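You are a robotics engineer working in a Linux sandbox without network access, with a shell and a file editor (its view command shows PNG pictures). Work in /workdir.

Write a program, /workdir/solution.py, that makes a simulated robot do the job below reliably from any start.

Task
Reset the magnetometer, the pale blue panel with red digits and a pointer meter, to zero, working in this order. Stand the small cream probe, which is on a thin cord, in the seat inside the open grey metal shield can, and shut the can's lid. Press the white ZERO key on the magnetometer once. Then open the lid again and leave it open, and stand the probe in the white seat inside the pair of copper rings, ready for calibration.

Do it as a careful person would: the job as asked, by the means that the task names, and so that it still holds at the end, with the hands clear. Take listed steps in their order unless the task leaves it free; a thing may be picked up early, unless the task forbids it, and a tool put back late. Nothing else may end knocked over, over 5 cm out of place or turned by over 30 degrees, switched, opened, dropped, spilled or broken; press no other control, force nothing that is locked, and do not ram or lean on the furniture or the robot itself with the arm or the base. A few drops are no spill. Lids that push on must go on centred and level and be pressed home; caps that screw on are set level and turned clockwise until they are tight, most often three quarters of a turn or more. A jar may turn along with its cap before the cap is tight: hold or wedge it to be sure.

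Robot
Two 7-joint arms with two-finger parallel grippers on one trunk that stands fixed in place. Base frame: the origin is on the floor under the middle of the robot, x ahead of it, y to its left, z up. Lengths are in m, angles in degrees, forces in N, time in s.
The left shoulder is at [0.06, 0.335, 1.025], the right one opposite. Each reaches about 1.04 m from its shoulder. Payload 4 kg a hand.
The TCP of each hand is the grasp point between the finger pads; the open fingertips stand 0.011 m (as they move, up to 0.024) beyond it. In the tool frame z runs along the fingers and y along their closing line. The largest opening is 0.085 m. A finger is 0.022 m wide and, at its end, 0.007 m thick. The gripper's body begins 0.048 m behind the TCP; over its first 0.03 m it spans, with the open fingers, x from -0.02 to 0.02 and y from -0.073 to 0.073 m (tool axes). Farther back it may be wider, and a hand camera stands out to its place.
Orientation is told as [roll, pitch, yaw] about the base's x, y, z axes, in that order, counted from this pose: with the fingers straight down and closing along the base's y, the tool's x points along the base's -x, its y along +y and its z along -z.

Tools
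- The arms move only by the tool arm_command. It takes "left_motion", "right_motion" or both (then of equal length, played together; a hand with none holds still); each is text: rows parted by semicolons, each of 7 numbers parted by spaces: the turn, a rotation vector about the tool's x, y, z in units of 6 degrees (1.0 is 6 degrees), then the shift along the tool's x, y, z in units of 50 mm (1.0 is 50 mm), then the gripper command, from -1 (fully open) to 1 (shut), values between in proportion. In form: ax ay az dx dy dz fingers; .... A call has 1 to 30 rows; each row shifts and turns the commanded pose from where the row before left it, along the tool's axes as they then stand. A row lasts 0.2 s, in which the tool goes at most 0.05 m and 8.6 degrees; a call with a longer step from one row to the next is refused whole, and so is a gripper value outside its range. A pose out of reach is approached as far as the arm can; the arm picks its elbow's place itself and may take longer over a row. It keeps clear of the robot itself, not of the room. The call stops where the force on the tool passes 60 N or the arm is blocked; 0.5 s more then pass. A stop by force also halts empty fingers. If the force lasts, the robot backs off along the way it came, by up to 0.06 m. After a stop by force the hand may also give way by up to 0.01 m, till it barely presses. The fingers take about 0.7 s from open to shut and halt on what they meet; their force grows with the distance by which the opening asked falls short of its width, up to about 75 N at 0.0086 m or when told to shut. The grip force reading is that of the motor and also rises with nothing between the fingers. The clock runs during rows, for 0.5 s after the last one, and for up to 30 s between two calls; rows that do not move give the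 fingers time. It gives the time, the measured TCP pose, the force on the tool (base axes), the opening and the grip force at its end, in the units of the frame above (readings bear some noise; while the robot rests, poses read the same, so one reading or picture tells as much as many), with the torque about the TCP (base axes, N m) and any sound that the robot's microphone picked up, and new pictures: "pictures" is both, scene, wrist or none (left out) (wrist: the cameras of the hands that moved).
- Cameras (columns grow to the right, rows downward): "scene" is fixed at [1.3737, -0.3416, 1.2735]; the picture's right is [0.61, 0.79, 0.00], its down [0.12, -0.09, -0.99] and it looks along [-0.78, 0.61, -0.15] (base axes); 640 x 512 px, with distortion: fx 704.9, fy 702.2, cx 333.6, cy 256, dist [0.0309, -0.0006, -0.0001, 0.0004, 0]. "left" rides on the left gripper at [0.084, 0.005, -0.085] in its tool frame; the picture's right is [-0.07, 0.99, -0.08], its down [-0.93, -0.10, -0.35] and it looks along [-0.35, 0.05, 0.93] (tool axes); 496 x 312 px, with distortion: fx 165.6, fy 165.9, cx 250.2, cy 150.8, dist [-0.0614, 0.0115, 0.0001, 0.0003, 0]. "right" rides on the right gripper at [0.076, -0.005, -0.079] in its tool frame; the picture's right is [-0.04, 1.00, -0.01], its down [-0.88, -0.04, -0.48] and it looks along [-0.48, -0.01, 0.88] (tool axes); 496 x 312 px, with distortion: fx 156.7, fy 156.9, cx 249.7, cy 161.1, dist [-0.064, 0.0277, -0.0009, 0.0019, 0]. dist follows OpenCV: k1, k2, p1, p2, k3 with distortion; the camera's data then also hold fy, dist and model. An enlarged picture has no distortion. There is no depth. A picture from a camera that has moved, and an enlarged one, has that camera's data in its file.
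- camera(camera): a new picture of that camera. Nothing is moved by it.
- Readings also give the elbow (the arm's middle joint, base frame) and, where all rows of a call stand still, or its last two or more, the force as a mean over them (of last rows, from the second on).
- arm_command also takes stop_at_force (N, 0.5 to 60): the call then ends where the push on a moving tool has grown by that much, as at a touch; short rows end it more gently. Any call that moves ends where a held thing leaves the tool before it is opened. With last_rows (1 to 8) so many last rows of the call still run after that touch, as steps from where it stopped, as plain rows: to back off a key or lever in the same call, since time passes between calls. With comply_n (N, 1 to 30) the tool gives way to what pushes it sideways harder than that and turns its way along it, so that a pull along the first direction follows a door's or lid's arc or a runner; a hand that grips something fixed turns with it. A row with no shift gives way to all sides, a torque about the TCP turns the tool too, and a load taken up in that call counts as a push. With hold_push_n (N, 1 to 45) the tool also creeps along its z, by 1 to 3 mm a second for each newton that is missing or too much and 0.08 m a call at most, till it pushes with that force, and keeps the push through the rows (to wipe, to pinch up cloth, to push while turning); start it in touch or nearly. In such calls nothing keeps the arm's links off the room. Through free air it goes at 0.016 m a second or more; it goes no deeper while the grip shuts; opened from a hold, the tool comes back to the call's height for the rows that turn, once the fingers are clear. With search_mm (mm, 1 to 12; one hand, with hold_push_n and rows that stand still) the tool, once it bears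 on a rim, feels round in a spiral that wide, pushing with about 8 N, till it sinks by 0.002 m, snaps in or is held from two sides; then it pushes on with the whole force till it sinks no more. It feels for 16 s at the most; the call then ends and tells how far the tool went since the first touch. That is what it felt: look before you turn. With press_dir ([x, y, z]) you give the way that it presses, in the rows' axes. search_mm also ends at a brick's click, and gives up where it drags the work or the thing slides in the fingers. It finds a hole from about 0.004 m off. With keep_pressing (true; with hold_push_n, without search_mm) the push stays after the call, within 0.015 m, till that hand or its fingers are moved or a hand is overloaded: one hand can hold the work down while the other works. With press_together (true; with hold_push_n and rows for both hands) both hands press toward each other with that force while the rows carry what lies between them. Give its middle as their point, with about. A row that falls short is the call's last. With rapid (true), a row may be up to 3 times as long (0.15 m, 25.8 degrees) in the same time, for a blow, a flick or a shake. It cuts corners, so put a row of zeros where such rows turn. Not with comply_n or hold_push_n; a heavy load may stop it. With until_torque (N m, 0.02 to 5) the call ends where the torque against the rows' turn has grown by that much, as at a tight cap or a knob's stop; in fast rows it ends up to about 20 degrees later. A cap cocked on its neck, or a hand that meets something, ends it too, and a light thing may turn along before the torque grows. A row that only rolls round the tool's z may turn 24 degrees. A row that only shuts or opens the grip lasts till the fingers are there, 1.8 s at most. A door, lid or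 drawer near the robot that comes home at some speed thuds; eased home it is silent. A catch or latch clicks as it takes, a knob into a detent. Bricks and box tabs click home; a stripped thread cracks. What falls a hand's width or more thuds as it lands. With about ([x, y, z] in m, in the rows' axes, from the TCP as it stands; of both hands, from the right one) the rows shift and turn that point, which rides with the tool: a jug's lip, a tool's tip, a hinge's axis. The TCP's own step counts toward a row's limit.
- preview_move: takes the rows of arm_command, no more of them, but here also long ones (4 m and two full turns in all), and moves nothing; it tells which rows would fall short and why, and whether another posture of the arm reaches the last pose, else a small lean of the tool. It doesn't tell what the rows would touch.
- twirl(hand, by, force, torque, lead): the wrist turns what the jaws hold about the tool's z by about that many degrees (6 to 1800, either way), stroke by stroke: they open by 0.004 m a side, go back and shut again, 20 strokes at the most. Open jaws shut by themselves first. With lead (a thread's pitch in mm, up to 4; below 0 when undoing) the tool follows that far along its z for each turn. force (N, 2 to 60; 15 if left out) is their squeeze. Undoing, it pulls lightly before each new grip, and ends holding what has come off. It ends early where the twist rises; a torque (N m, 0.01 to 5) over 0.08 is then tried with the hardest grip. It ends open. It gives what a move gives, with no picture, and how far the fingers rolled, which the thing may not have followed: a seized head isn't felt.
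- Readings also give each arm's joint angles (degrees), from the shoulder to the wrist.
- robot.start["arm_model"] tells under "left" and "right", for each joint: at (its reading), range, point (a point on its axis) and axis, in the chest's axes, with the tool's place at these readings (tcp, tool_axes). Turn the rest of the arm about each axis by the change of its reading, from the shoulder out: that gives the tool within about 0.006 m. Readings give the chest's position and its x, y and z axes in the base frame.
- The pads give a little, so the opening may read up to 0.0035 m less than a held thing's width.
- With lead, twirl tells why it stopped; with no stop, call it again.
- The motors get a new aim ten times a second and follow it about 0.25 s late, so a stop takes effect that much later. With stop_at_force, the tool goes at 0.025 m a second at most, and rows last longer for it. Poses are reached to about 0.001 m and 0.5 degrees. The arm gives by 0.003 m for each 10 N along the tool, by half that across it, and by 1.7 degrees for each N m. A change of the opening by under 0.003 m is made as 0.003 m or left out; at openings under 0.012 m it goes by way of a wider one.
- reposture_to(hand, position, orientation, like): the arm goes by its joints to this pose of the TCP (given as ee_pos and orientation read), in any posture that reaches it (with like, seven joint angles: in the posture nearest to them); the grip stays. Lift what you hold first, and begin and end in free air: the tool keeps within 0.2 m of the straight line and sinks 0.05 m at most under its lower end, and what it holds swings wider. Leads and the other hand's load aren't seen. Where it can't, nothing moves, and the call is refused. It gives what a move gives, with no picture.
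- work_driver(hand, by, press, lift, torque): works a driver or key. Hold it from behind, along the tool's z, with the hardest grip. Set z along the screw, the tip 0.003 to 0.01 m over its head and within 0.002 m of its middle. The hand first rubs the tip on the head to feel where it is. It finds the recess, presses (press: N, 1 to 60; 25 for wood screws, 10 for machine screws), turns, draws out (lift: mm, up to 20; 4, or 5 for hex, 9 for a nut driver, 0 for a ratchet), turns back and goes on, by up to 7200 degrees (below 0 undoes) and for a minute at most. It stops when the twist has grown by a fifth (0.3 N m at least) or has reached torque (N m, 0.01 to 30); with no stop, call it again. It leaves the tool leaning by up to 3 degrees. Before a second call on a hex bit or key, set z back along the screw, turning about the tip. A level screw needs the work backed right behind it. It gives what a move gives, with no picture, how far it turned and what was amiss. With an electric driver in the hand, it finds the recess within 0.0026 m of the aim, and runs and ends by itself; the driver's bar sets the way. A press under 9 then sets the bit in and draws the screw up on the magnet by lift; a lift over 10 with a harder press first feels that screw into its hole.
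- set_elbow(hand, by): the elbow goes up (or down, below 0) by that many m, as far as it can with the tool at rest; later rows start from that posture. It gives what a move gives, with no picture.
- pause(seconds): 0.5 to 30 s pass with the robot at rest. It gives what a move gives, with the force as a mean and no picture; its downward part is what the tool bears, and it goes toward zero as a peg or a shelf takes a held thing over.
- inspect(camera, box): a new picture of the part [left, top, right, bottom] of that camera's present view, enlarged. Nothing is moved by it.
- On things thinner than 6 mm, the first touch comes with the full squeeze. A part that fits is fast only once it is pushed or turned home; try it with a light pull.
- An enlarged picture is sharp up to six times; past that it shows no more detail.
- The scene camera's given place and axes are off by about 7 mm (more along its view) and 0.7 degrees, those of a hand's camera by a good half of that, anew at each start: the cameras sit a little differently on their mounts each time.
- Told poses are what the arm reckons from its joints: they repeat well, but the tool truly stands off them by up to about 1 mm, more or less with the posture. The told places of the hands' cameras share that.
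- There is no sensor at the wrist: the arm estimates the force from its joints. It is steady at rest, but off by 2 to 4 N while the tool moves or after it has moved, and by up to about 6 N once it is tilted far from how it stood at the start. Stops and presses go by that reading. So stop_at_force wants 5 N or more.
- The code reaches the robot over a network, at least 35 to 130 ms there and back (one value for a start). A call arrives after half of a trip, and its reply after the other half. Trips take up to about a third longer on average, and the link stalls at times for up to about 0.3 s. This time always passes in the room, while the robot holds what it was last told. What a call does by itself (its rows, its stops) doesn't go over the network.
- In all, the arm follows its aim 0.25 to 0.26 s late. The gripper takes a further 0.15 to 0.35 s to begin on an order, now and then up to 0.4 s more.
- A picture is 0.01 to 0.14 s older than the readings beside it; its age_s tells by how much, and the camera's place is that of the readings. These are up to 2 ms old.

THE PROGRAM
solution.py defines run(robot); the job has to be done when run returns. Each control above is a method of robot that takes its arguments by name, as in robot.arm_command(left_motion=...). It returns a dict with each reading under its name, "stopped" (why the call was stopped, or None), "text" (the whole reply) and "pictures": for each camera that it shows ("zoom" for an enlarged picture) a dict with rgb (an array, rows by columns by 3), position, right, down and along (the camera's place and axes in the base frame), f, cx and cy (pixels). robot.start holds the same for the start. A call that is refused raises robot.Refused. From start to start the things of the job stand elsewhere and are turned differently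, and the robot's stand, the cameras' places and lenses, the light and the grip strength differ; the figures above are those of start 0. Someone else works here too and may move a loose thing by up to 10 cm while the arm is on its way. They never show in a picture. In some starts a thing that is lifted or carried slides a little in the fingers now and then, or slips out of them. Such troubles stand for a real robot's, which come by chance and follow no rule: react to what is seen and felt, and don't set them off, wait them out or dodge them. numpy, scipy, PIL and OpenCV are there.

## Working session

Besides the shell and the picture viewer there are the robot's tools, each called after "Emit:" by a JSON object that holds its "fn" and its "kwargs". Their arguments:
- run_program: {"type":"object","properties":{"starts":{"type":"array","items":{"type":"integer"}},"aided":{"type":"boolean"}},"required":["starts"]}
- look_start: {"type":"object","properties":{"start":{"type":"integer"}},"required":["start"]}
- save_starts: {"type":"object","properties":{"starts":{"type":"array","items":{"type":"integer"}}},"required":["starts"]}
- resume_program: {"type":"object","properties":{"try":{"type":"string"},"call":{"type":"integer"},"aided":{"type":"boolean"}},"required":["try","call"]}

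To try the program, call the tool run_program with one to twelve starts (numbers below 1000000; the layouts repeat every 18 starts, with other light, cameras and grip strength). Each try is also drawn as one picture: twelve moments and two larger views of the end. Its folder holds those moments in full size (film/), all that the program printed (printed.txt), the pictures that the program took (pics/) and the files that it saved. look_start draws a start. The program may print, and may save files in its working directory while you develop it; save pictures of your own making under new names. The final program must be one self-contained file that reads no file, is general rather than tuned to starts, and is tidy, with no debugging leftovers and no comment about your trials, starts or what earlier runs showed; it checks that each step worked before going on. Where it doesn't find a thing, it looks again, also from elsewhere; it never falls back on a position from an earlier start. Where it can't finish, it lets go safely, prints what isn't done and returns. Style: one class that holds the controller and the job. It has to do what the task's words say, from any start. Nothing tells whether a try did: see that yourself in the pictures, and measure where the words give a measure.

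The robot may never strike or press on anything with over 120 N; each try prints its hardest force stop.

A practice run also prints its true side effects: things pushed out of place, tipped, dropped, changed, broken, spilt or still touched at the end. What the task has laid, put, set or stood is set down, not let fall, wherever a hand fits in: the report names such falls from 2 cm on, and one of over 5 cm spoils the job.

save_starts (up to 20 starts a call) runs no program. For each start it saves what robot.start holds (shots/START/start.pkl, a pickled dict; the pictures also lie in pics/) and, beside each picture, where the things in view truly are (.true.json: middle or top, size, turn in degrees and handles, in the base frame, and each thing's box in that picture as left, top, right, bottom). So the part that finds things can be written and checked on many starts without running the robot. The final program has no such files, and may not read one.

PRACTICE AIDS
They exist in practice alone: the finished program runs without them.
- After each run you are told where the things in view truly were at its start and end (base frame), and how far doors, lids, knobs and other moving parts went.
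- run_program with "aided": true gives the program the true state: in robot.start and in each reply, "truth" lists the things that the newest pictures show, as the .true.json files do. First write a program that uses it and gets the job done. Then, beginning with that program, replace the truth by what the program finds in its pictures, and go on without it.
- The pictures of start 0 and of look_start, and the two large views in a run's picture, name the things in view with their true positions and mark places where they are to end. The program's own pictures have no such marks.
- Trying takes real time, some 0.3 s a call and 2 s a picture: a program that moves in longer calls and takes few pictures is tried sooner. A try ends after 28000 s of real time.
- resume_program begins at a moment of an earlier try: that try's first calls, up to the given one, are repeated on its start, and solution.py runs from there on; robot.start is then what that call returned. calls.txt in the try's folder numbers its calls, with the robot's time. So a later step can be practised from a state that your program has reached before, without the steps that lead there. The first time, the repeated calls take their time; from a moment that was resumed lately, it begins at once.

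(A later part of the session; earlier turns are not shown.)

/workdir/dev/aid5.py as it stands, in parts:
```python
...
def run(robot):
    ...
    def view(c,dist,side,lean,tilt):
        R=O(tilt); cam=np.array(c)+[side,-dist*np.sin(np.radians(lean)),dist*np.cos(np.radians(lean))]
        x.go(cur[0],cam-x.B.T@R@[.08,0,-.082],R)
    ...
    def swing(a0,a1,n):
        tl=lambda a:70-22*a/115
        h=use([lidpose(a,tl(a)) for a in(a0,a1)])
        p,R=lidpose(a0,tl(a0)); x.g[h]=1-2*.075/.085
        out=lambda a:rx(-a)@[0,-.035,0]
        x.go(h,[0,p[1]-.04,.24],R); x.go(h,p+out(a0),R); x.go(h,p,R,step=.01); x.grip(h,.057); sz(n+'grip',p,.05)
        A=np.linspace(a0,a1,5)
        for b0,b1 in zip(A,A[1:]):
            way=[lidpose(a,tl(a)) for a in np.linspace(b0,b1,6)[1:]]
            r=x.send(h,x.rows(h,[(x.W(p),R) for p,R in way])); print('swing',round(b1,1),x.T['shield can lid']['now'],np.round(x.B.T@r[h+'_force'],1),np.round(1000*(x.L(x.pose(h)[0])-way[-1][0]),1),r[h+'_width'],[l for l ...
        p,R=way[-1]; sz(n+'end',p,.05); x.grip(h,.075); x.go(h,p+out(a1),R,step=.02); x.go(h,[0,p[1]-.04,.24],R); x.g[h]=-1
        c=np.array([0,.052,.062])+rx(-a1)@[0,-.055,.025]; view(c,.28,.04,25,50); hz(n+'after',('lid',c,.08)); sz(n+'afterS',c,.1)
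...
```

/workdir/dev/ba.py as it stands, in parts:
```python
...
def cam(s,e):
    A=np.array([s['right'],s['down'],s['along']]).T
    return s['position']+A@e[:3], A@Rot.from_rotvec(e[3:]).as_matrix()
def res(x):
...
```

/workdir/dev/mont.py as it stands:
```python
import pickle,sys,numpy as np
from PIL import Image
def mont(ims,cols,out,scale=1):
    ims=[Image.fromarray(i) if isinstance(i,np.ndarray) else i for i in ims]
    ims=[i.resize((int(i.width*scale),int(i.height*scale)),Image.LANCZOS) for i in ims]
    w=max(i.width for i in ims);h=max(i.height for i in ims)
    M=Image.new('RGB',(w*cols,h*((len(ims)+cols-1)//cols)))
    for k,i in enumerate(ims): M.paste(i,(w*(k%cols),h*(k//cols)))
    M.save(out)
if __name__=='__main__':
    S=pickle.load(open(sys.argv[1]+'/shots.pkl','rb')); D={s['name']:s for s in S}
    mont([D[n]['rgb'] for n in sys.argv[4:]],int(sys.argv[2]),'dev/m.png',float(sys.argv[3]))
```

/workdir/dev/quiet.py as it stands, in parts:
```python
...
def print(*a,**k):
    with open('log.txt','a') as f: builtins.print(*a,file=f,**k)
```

View /workdir/dev/m.png

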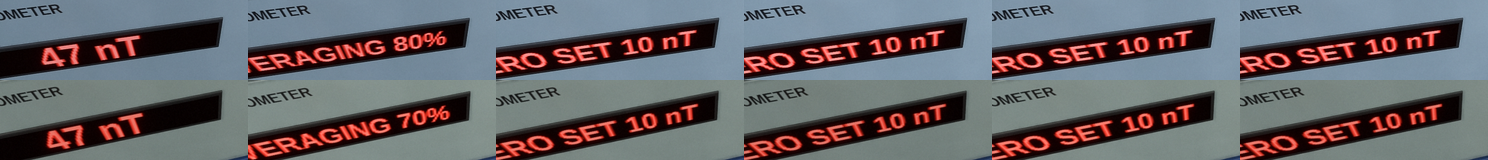

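View /workdir/dev/m2.png

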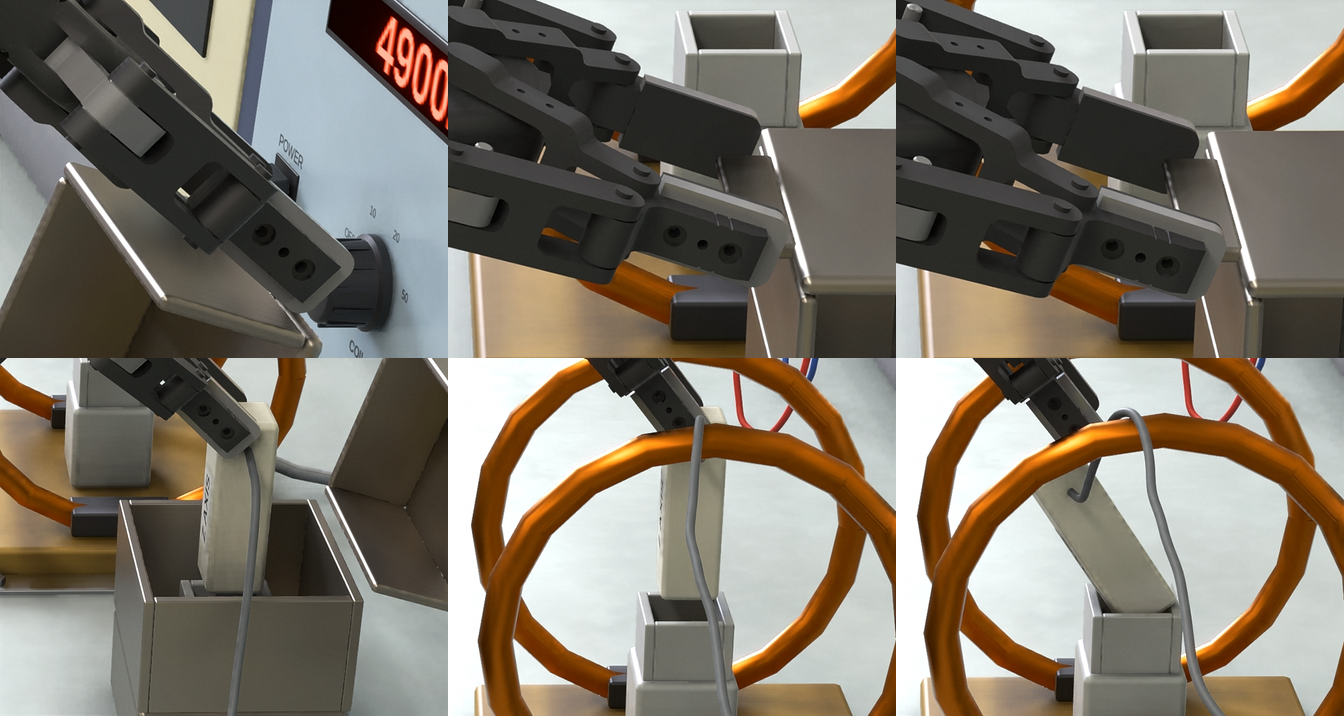

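```bash
cd /workdir; mkdir -p src; cat > src/a_geom.py <<'E'
"""Zero a magnetometer: probe into the shield can, lid shut, ZERO key, lid open, probe into the rings.

Poses are 4 x 4 matrices in the base frame. Each thing has a frame of its own, with x along the
bench, y toward the panels and z up, and is found by fitting its shape to the pictures.
"""
import itertools
from collections import namedtuple

import cv2
import numpy as np
from scipy import ndimage
from scipy.spatial.transform import Rotation

View = namedtuple("View", "image pose focal centre dist blockers")
Shape = namedtuple("Shape", "blocks edges bevel")
Fit = namedtuple("Fit", "pose support")

UP = np.array([0.0, 0.0, 1.0])


# ---------------------------------------------------------------- poses

def frame(position, rotation):
    pose = np.eye(4)
    pose[:3, :3], pose[:3, 3] = rotation, position
    return pose


def shift(x, y, z):
    return frame((x, y, z), np.eye(3))


def turn(axis, degrees):
    return frame((0, 0, 0), Rotation.from_euler(axis, degrees, degrees=True).as_matrix())


def inverse(pose):
    return frame(-pose[:3, 3] @ pose[:3, :3], pose[:3, :3].T)


def place(pose, points):
    return np.asarray(points, float) @ pose[:3, :3].T + pose[:3, 3]


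def nudge(pose, step):
    """Shift along and turn about the pose's own axes (m, rad)."""
    return pose @ frame(step[:3], Rotation.from_rotvec(step[3:]).as_matrix())


def step_between(start, end):
    change = inverse(start) @ end
    return np.r_[change[:3, 3], Rotation.from_matrix(change[:3, :3]).as_rotvec()]


def line(start, end, stride, sweep=8.0):
    """Evenly spaced poses after start, up to end, at most stride (m) and sweep (degrees) apart."""
    step = step_between(start, end)
    count = int(max(np.linalg.norm(step[:3]) / stride, np.degrees(np.linalg.norm(step[3:])) / sweep)) + 1
    return [nudge(start, step * (index + 1) / count) for index in range(count)]


def unit(vectors):
    return vectors / (np.linalg.norm(vectors, axis=-1, keepdims=True) + 1e-12)


def span(low, high, spacing):
    return np.linspace(low, high, int(round((high - low) / spacing)) + 1)


def grid(*axes):
    return np.stack(np.meshgrid(*axes, indexing="ij"), axis=-1).astype(float)


# ---------------------------------------------------------------- shapes

def slab(half_x, half_y, bottom, top):
    return (-half_x, -half_y, bottom), (half_x, half_y, top)


def walls(outer, inner, bottom, top):
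    return [((-outer, -outer, bottom), (-inner, outer, top)), ((-outer, -outer, bottom), (outer, -inner, top)),
            ((-outer, inner, bottom), (outer, outer, top)), ((inner, -outer, bottom), (outer, outer, top))]


def outline(block, spacing, inset=0.004):
    """Points along a block's edges, each with the outward normals of the two faces that meet there."""
    corners, rows = np.array(block), []
    for along, first, second in ((0, 1, 2), (1, 2, 0), (2, 0, 1)):
        low, high = corners[0, along] + inset, corners[1, along] - inset
        for at, i, j in itertools.product(span(low, high, spacing) if high >= low else (), (0, 1), (0, 1)):
            row = np.zeros((3, 3))
            row[0, [along, first, second]] = at, corners[i, first], corners[j, second]
            row[1, first], row[2, second] = 2 * i - 1, 2 * j - 1
            rows.append(row)
    return np.array(rows)


def mouth(half, height, spacing):
    """The same for the inner edge of a square opening that faces up."""
    edges = outline(slab(half, half, height, height), spacing)
    edges = edges[edges[:, 1:, 2].sum(axis=1) > 0]
    edges[:, 1:, :2] *= -1
    return edges


def fingertip(width):
    """How far the fingertips stand beyond the TCP at an opening."""
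    return np.sqrt(0.0572 ** 2 - (width / 2 - 0.006) ** 2) - 0.0334


def solids(blocks, pose):
    """Blocks at a pose, as rows of: three axes, the middle and the half sizes."""
    blocks = np.array(blocks)
    rows = np.empty((len(blocks), 5, 3))
    rows[:, :3] = pose[:3, :3].T
    rows[:, 3] = place(pose, blocks.mean(axis=1))
    rows[:, 4] = np.abs(blocks[:, 1] - blocks[:, 0]) / 2
    return rows


def within(bodies, points):
    """Each point in each body's own axes."""
    axes = bodies[:, :3]
    return (points @ axes.reshape(-1, 3).T).reshape(len(points), -1, 3) - np.einsum("bij,bj->bi", axes, bodies[:, 3])


def clearance(bodies, points):
    """Least distance from the points to the bodies, below zero inside one."""
    beyond = np.abs(within(bodies, points)) - bodies[:, 4]
    return (np.linalg.norm(np.maximum(beyond, 0), axis=2) + np.minimum(beyond.max(axis=2), 0)).min()


def in_sight(bodies, eye, points):
    """Which points have no body between them and the eye."""
    start = within(bodies, points)
    way = within(bodies, eye[None]) - start + 1e-12
    half = bodies[:, 4] - 0.0012
    first, second = (-half - start) / way, (half - start) / way
    enter, leave = np.minimum(first, second).max(axis=2), np.maximum(first, second).min(axis=2)
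    return ~((enter < leave) & (leave > 0) & (leave < 1)).any(axis=1)

E
cat > src/c_see.py <<'E'

# ---------------------------------------------------------------- pictures

def make_view(picture, correction, blockers):
    axes = Rotation.from_matrix(np.column_stack([picture["right"], picture["down"], picture["along"]]))
    return View(np.asarray(picture["rgb"], np.float32), frame(picture["position"], axes.as_matrix()) @ correction,
                np.array([picture["f"], picture.get("fy", picture["f"])]),
                np.array([picture["cx"], picture["cy"]]) - 0.5, picture.get("dist", (0, 0))[:2], blockers)


def project(view, points):
    """Pixels of points; those far out of the camera's field land far off the picture."""
    local = place(inverse(view.pose), points)
    flat = local[..., :2] / np.maximum(local[..., 2:], 1e-3)
    radius = np.minimum((flat ** 2).sum(axis=-1, keepdims=True), 4.0)
    pixels = flat * (1 + view.dist[0] * radius + view.dist[1] * radius ** 2) * view.focal + view.centre
    return np.where(radius < 4.0, pixels, -1000.0)


def on_picture(view, pixels, margin=0):
    return ((pixels >= margin) & (pixels <= np.array(view.image.shape[1::-1]) - 1 - margin)).all(axis=-1)


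def pixels_per_metre(view, point):
    return view.focal[0] / max(place(inverse(view.pose), point)[2], 0.05)


def sample(image, pixels):
    """Image values at pixels, zero off the picture."""
    flat = pixels.reshape(-1, 2).astype(np.float32)
    padded = np.pad(flat, ((0, -len(flat) % 1024), (0, 0))).reshape(-1, 1024, 2)
    values = cv2.remap(image, padded, None, cv2.INTER_LINEAR)
    return values.reshape(-1, *image.shape[2:])[:len(flat)].reshape(*pixels.shape[:-1], *image.shape[2:])


def blur(image, sigma):
    return cv2.GaussianBlur(image.astype(np.float32), (0, 0), sigma)


def slopes(view, sigma):
    """Gradients of the three log colours, to the right and downward: rows x columns x 3, twice."""
    smooth = blur(np.log(view.image + 25), sigma)
    return [cv2.Sobel(smooth, cv2.CV_32F, *order, scale=sigma / 3.2) for order in ((1, 0), (0, 1))]


def seen_edges(view, shape, pose):
    """The shape's edge points that a view shows, and the directions across them in the picture."""
    eye = view.pose[:3, 3]
    first, second = shape.edges[:, 1] @ pose[:3, :3].T, shape.edges[:, 2] @ pose[:3, :3].T
    corner, along = place(pose, shape.edges[:, 0]), np.cross(first, second)
    faces = np.stack([((eye - corner) * normal).sum(axis=1) > 0 for normal in (first, second)])
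    grazing = unit(np.cross(along, eye - corner))
    grazing *= np.sign((grazing * (first + second)).sum(axis=1, keepdims=True))
    outward = np.where(faces.all(axis=0)[:, None], unit(first + second), grazing)
    points = corner + shape.bevel * (outward - first - second)
    pixels = project(view, points)
    shown = faces.any(axis=0) & on_picture(view, pixels, 6)
    if shape.bevel > 0.002:
        shown &= ~faces.all(axis=0)
    shown &= in_sight(np.concatenate([solids(shape.blocks, pose), view.blockers]), eye, corner)
    across = unit(project(view, points + 0.001 * along) - pixels)[:, ::-1] * (1, -1)
    return points[shown], across[shown]


def edge_score(view, shape, pose, offsets, slack):
    """How well the picture's edges agree with the shape, for each offset of its pose (0 to 1)."""
    points, across = seen_edges(view, shape, pose)
    score = np.zeros(offsets.shape[:-1])
    size = max(0.7, slack * pixels_per_metre(view, pose[:3, 3]))
    right, down = slopes(view, max(0.8, size / 2))
    strength = np.sqrt((right ** 2 + down ** 2).sum(axis=2)) + 1e-6
    sectors = np.round(np.arctan2(across[:, 1], across[:, 0]) / np.pi * 12).astype(int) % 12
    for sector in np.unique(sectors):
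        angle = sector * np.pi / 12
        aligned = np.linalg.norm(right * np.cos(angle) + down * np.sin(angle), axis=2) / strength
        evidence = blur(aligned ** 12 * strength ** 2 / (strength ** 2 + 0.12 ** 2), size / 2)
        score += sample(evidence, project(view, offsets[..., None, :] + points[sectors == sector])).sum(axis=-1)
    return score / max(len(points), len(shape.edges) / 4)


def match_edges(view, gradients, shape, pose, reach):
    """Pair edge points with the picture's edges: the gaps (m), their slopes by the pose, their strengths."""
    points, across = seen_edges(view, shape, pose)
    if not len(points):
        return np.zeros(0), np.zeros((0, 6)), np.zeros(0)
    pixels = project(view, points)
    rates = np.stack([((project(view, points + 1e-4 * axis) - pixels) * across).sum(axis=1) * 1e4
                      for axis in pose[:3, :3].T], axis=1)
    scale = np.linalg.norm(rates, axis=1, keepdims=True)
    gaps = np.linspace(-reach, reach, 61)
    tried = pixels[:, None] + (scale * gaps)[..., None] * across[:, None]
    right, down = (sample(gradient, tried) for gradient in gradients)
    contrast = np.linalg.norm(right * across[:, None, :1] + down * across[:, None, 1:], axis=2)
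    askew = np.linalg.norm(right * across[:, None, 1:] - down * across[:, None, :1], axis=2)
    crest = (contrast >= ndimage.maximum_filter1d(contrast, 5, axis=1)) & (askew < 0.5 * contrast)
    crest[:, [0, -1]] = False
    strength = crest * contrast ** 2 / (contrast ** 2 + 0.08 ** 2)
    best = (strength * np.sqrt(contrast) * np.exp(-(gaps / reach) ** 2)).argmax(axis=1)
    normals = rates / scale
    return (gaps[best], np.hstack([normals, np.cross(place(inverse(pose), points), normals)]),
            strength[np.arange(len(best)), best])


def refine(views, shape, guess, doubt, reaches=(0.004, 0.004, 0.003, 0.002, 0.002, 0.0015, 0.0015)):
    """Fit a pose to the edges. doubt holds how far the guess may be off along and about its axes."""
    gradients = [slopes(view, 1.2) for view in views]
    stiffness = np.diag((0.0015 / np.maximum(doubt, 1e-7)) ** 2)
    pose = guess
    for reach in reaches:
        matches = [match_edges(view, gradient, shape, pose, reach) for view, gradient in zip(views, gradients)]
        gaps, rates, strength = (np.concatenate(parts) for parts in zip(*matches))
        step = np.zeros(6)
        for _ in range(4):
            weighted = rates.T * (strength / (1 + ((gaps - rates @ step) / (0.35 * reach)) ** 2))
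            step = np.linalg.solve(weighted @ rates + stiffness,
                                   weighted @ gaps - stiffness @ step_between(guess, pose))
        pose = nudge(pose, step)
    return Fit(pose, strength[np.abs(gaps - rates @ step) < 0.001].sum() / max(len(gaps), 20))


def fit_near(views, shape, guess, radius, doubt):
    """Search round a rough pose, then refine the best place."""
    pose = guess
    for half in (radius, radius / 3):
        side = span(-half, half, half / 6)
        offsets = grid(side, side, side).reshape(-1, 3)
        sparse = shape._replace(edges=shape.edges[::1 + len(shape.edges) // 150])
        score = sum(edge_score(view, sparse, pose, offsets, half / 6) for view in views)
        pose = shift(*offsets[score.argmax()]) @ pose
    return refine(views, shape, pose, doubt)

E
cat > dev/util.py <<'E'
import pickle,sys,json,os,glob,time
sys.path.insert(0,'/workdir/dev')
from mont import mont
import numpy as np, cv2
np.set_printoptions(precision=2,suppress=True,linewidth=200)
from scipy.optimize import least_squares
REF={('shield can seat','top'):(0,0,0),('shield can lid','pivot'):(0,.052,.062),('calibration coil seat','top'):(-.26,-.03,.025),('magnetometer zero key','handles'):(-.045,.215,.07),('magnetometer zero key','centre'):(-.045,.2175,.07),('magnetometer scale key','handles'):(.015,.215,.07),('radiation counter count key','handles'):(.015,.215,.281)}
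def bench(T,probe=False):
    ref=dict(REF)
    if probe: ref[('fluxgate probe','centre')]=(.21,.08,.003)
    P=np.array([v for k,v in ref.items() if k[0] in T],float);Q=np.array([np.ravel(T[k[0]][k[1]]) for k in ref if k[0] in T])
    a,b=P-P.mean(0),Q-Q.mean(0); th=np.arctan2((a[:,0]*b[:,1]-a[:,1]*b[:,0]).sum(),(a[:,:2]*b[:,:2]).sum())
    M=np.eye(4);M[:2,:2]=[[np.cos(th),-np.sin(th)],[np.sin(th),np.cos(th)]];M[:3,3]=Q.mean(0)-M[:3,:3]@P.mean(0);return M
def draw(G,view,items,z=2):
    im=cv2.resize(view.image.astype(np.uint8),None,fx=z,fy=z,interpolation=cv2.INTER_CUBIC)
    for shape,pose in items:
        p,_=G['seen_edges'](view,shape,pose)
        for u in G['project'](view,p): cv2.circle(im,tuple(np.round(((u+.5)*z-.5)*8).astype(int)),9,(0,255,0),-1,cv2.LINE_AA,3)
    return im
E
cat > dev/dims.py <<'E'
from util import *
exec(open('src/a_geom.py').read()); exec(open('src/c_see.py').read())
D0=dict(a=.049,ai=.045,top=.06,tab=-.048,sa=.0215,sh=.03,l0=.002,l1=.048,tl=.018,t0=.040,t1=.044,pa=.025,bw=-.055,ku=.018,kw=.012,kd=.008,ph=.014,pb=.003,ha=.0215,fx=.011,fy=.0065,fz=0.0,fl=.0375,fw=0.)
def shapes(d,w):
    g=type('g',(),d);a=g.a;h=.052
    seat=np.concatenate([outline(slab(g.sa,g.sa,0,g.sh),.004),mouth(.0165,g.sh,.004)]);sw=walls(.0215,.0165,0,.03)
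    lidb=((-a,-h-a,g.l0),(a,-h+a,g.l1));tab=((-.03,-h-a-g.tl,g.t0),(.03,-h-a,g.t1))
    t=fingertip(w)+g.fz
    pads=[((-g.fx,w/2+g.fw,t-g.fl),(g.fx,w/2+g.fw+g.fy,t)),((-g.fx,-w/2-g.fw-g.fy,t-g.fl),(g.fx,-w/2-g.fw,t))]
    def lin(f,blocks0,blocks,*a):
        out=[]
        for b0,b in zip(blocks0,blocks):
            e=outline(b0,*a);b0=np.array(b0);b=np.array(b);e[:,0]=(e[:,0]-b0[0])/(b0[1]-b0[0])*(b[1]-b[0])+b[0];out.append(e)
        return out
    return dict(can=[slab(a,a,g.tab,g.top),slab(g.sa,g.sa,0,g.sh)],lid=[lidb,tab],coil=[slab(g.sa,g.sa,0,g.sh),slab(g.pa,g.pa,g.bw,0)],key=[((-g.ku,0,-g.kw),(g.ku,g.kd,g.kw))],probe=[slab(g.ph,g.ph,0,.09)],holder=[slab(g.ha,g.ha,0,g.sh)],pads=pads)
B0={}
def shape(n,d,w):
    g=type('g',(),d);E=[]
    for b0,b in zip(shapes(D0,w)[n],shapes(d,w)[n]):
        k=str(b0)
        if k not in B0: B0[k]=outline(b0,.0015 if n=='pads' else .004,.002 if n=='pads' else .004)
        e=B0[k].copy();b0=np.array(b0);b=np.array(b);e[:,0]=(e[:,0]-b0[0])/(b0[1]-b0[0])*(b[1]-b[0])+b[0];E.append(e)
    sw=walls(.0215,.0165,0,.03)
    if n in('can','coil','holder'): E.append(mouth(.0165,g.sh,.004))
    if n=='can': e=mouth(.045,g.top,.004);e[:,0,:2]*=g.ai/.045;E.append(e)
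    bl=dict(can=[slab(.049,.049,-.048,0)]+walls(.049,.045,0,.06)+sw,coil=sw+[slab(.025,.025,-.055,0)],holder=sw+[slab(.014,.014,0,.09)],
       lid=[np.add(b,(0,-.052,0)) for b in walls(.049,.045,.002,.048)[:3]+[slab(.049,.049,.044,.048)]]+[shapes(D0,w)['lid'][1]]).get(n,shapes(D0,w)[n])
    if n=='probe': bl=bl+sw
    return Shape(bl,np.concatenate(E),g.pb if n=='probe' else .0008)
obs=[];cams={}
for s in (4,9,17,12,5,11):
    S=pickle.load(open(f'runs/009_start{s}/shots.pkl','rb'));M=bench(S[-1]['truth'])
    for p in S:
        n=p['name'];lid=M@shift(0,.052,.062)@turn('x',-p['truth']['shield can lid']['now']);T=dict(can=M,lid=lid,coil=M@shift(-.26,-.03,.025),key=M@shift(-.045,.215,.07),probe=M@shift(.21,.08,-.042),holder=M@shift(.21,.08,-.042))
        L={'cal':['pads'],'canS':['can','lid'],'coilS':['coil'],'keyS':['key'],'Aseat0_seat':['can'],'Aseat1_seat':['can'],'Aseat0_lid':['lid'],'Aseat1_lid':['lid'],'AprobeS':['probe','holder'],'Ap0_probe':['probe','holder'],'Ap1_probe':['probe','holder','pads'],'Bafter_lid':['lid'],'BafterS':['lid'],'key0_key':['key'],'key1_key':['key'],'Eseat0_seat':['coil'],'Eseat1_seat':['coil'],'Aheld_probe':['pads']}.get(n,[])
        if s in(17,5,9) and n[0]=='E' or (n=='cal' and (s,p['cam']) not in cams and len([c for c in cams if c[0]==s])>1 and s!=11): continue
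        for k in L:
            if k=='pads': T[k]=frame(*p['tool'][p['cam']])
            obs.append((cams.setdefault((s,p['cam']),len(cams)),p,k,T[k],s))
none=solids([slab(.01,.01,-5,-4)],np.eye(4))
d=dict(D0);names=list(d);C=np.zeros((len(cams),6));N=len(names)
G=[slopes(make_view(o[1],np.eye(4),none),1.2) for o in obs]
for (s,c),i in cams.items():
    o=[o for o in obs if o[0]==i and o[2] in('can','coil')][0];v=make_view(o[1],np.eye(4),none)
    r=.03 if c=='scene' else .012
    off=grid(span(-r,r,.001),span(-r,r,.001),[0] if c=='scene' else span(-r,r,.003)).reshape(-1,3)
    sc=edge_score(v,shape(o[2],d,0),o[3],off@v.pose[:3,:3].T,.0015);b=off[sc.argmax()]
    if c=='scene': z=np.linalg.norm(o[3][:3,3]-v.pose[:3,3]);C[i,3]=b[1]/z;C[i,4]=-b[0]/z
    else: C[i,:3]=-b
for it,reach in enumerate([.004,.004,.004,.003,.003,.003,.002,.002,.002,.0015,.0015]):
    H=np.zeros((N+C.size,)*2);b=np.zeros(N+C.size)
    for (i,p,k,T,s),g in zip(obs,G):
        v=make_view(p,nudge(np.eye(4),C[i]),none);w=p['width'].get(p['cam'],0);sh=shape(k,d,w)
        gaps,rates,st=match_edges(v,g,sh,T,reach)
        if not len(gaps): continue
        pts,_=seen_edges(v,sh,T);loc=place(inverse(T),pts);idx=np.linalg.norm(loc[:,None]-sh.edges[None,:,0],axis=2).argmin(1)
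        J=np.zeros((len(gaps),N+C.size))
        for j,nm in enumerate(names):
            e=dict(d);e[nm]+=1e-5
            if nm=='pb' and k=='probe':
                q,_=seen_edges(v,shape(k,e,w),T)
                if len(q)==len(pts): J[:,j]=((q-pts)@T[:3,:3]*rates[:,:3]).sum(1)*1e5
            else: J[:,j]=((shape(k,e,w).edges[idx,0]-sh.edges[idx,0])*rates[:,:3]).sum(1)*1e5
        nc=rates[:,:3]@T[:3,:3].T@v.pose[:3,:3];J[:,N+6*i:N+6*i+6]=-np.hstack([nc,np.cross(place(inverse(v.pose),pts),nc)])
        W=J.T*(st/(1+(gaps/(.5*reach))**2));H+=W@J;b+=W@gaps
    P=np.r_[np.full(N,1e4 if it<2 else .1),np.tile((.0015/np.array([.004]*3+[.007]*3))**2,len(cams))]
    x=np.linalg.solve(H+np.diag(P),b-P*np.r_[[d[n]-D0[n] for n in names],C.ravel()])
    for j,nm in enumerate(names): d[nm]+=x[j]
    C+=x[N:].reshape(-1,6)
print({k:round(float(v)*1000,1) for k,v in d.items()})
for k,i in cams.items(): print(k,C[i,:3]*1000,np.degrees(C[i,3:]))
pickle.dump({k:C[i] for k,i in cams.items()},open('dev/cams.pkl','wb'))
mont([draw(globals(),make_view(p,nudge(np.eye(4),C[i]),none),[(shape(k,d,p['width'].get(p['cam'],0)),T)]) for i,p,k,T,s in obs if s==4 and (p['name'],k) in[('cal','pads'),('Aseat1_seat','can'),('Aseat1_lid','lid'),('Ap0_probe','probe')]],2,'dev/m.png',.8)
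E
time python3 dev/dims.py
```

```text
{'a': 49.8, 'ai': 45.1, 'top': 60.1, 'tab': -49.6, 'sa': 21.5, 'sh': 29.9, 'l0': 1.0, 'l1': 48.1, 'tl': 13.6, 't0': 44.1, 't1': 48.5, 'pa': 24.5, 'bw': -53.4, 'ku': 17.9, 'kw': 11.1, 'kd': 4.8, 'ph': 13.9, 'pb': 2.8, 'ha': 21.6, 'fx': 12.4, 'fy': 5.6, 'fz': 1.2, 'fl': 39.2, 'fw': 0.4}
(4, 'scene') [ 0.87  2.86 -3.25] [ 0.2   0.35 -0.09]
(4, 'left') [ 2.45 -1.44  0.49] [0.24 0.34 0.11]
(9, 'scene') [-2.2  -2.82 -3.94] [-0.08  0.73 -0.22]
(9, 'right') [1.86 1.62 5.7 ] [0.12 0.29 0.27]
(17, 'scene') [-0.75 -0.71 -2.58] [-0.65  0.01  0.02]
(17, 'right') [-5.29 -0.47  1.48] [ 0.37 -0.14 -0.28]
(12, 'scene') [ 5.93 -0.97 -9.05] [ 0.63 -0.12 -0.58]
(12, 'left') [ 0.23 -1.28 -3.59] [-0.02  0.01  0.15]
(5, 'scene') [-1.31  8.14 -0.09] [ 0.61  0.16 -0.43]
(5, 'right') [ 0.56 -2.29 -5.44] [-0.15  0.33 -0.25]
(11, 'scene') [-0.92 -3.3  -9.31] [ 0.04 -0.4  -0.41]
(11, 'right') [ 3.22  0.31 -0.92] [ 0.06 -0.17  0.61]
(11, 'left') [-4.52  1.22  2.46] [ 0.73  0.12 -0.19]
real	1m21.275s
user	2m15.764s
sys	0m1.167s
```

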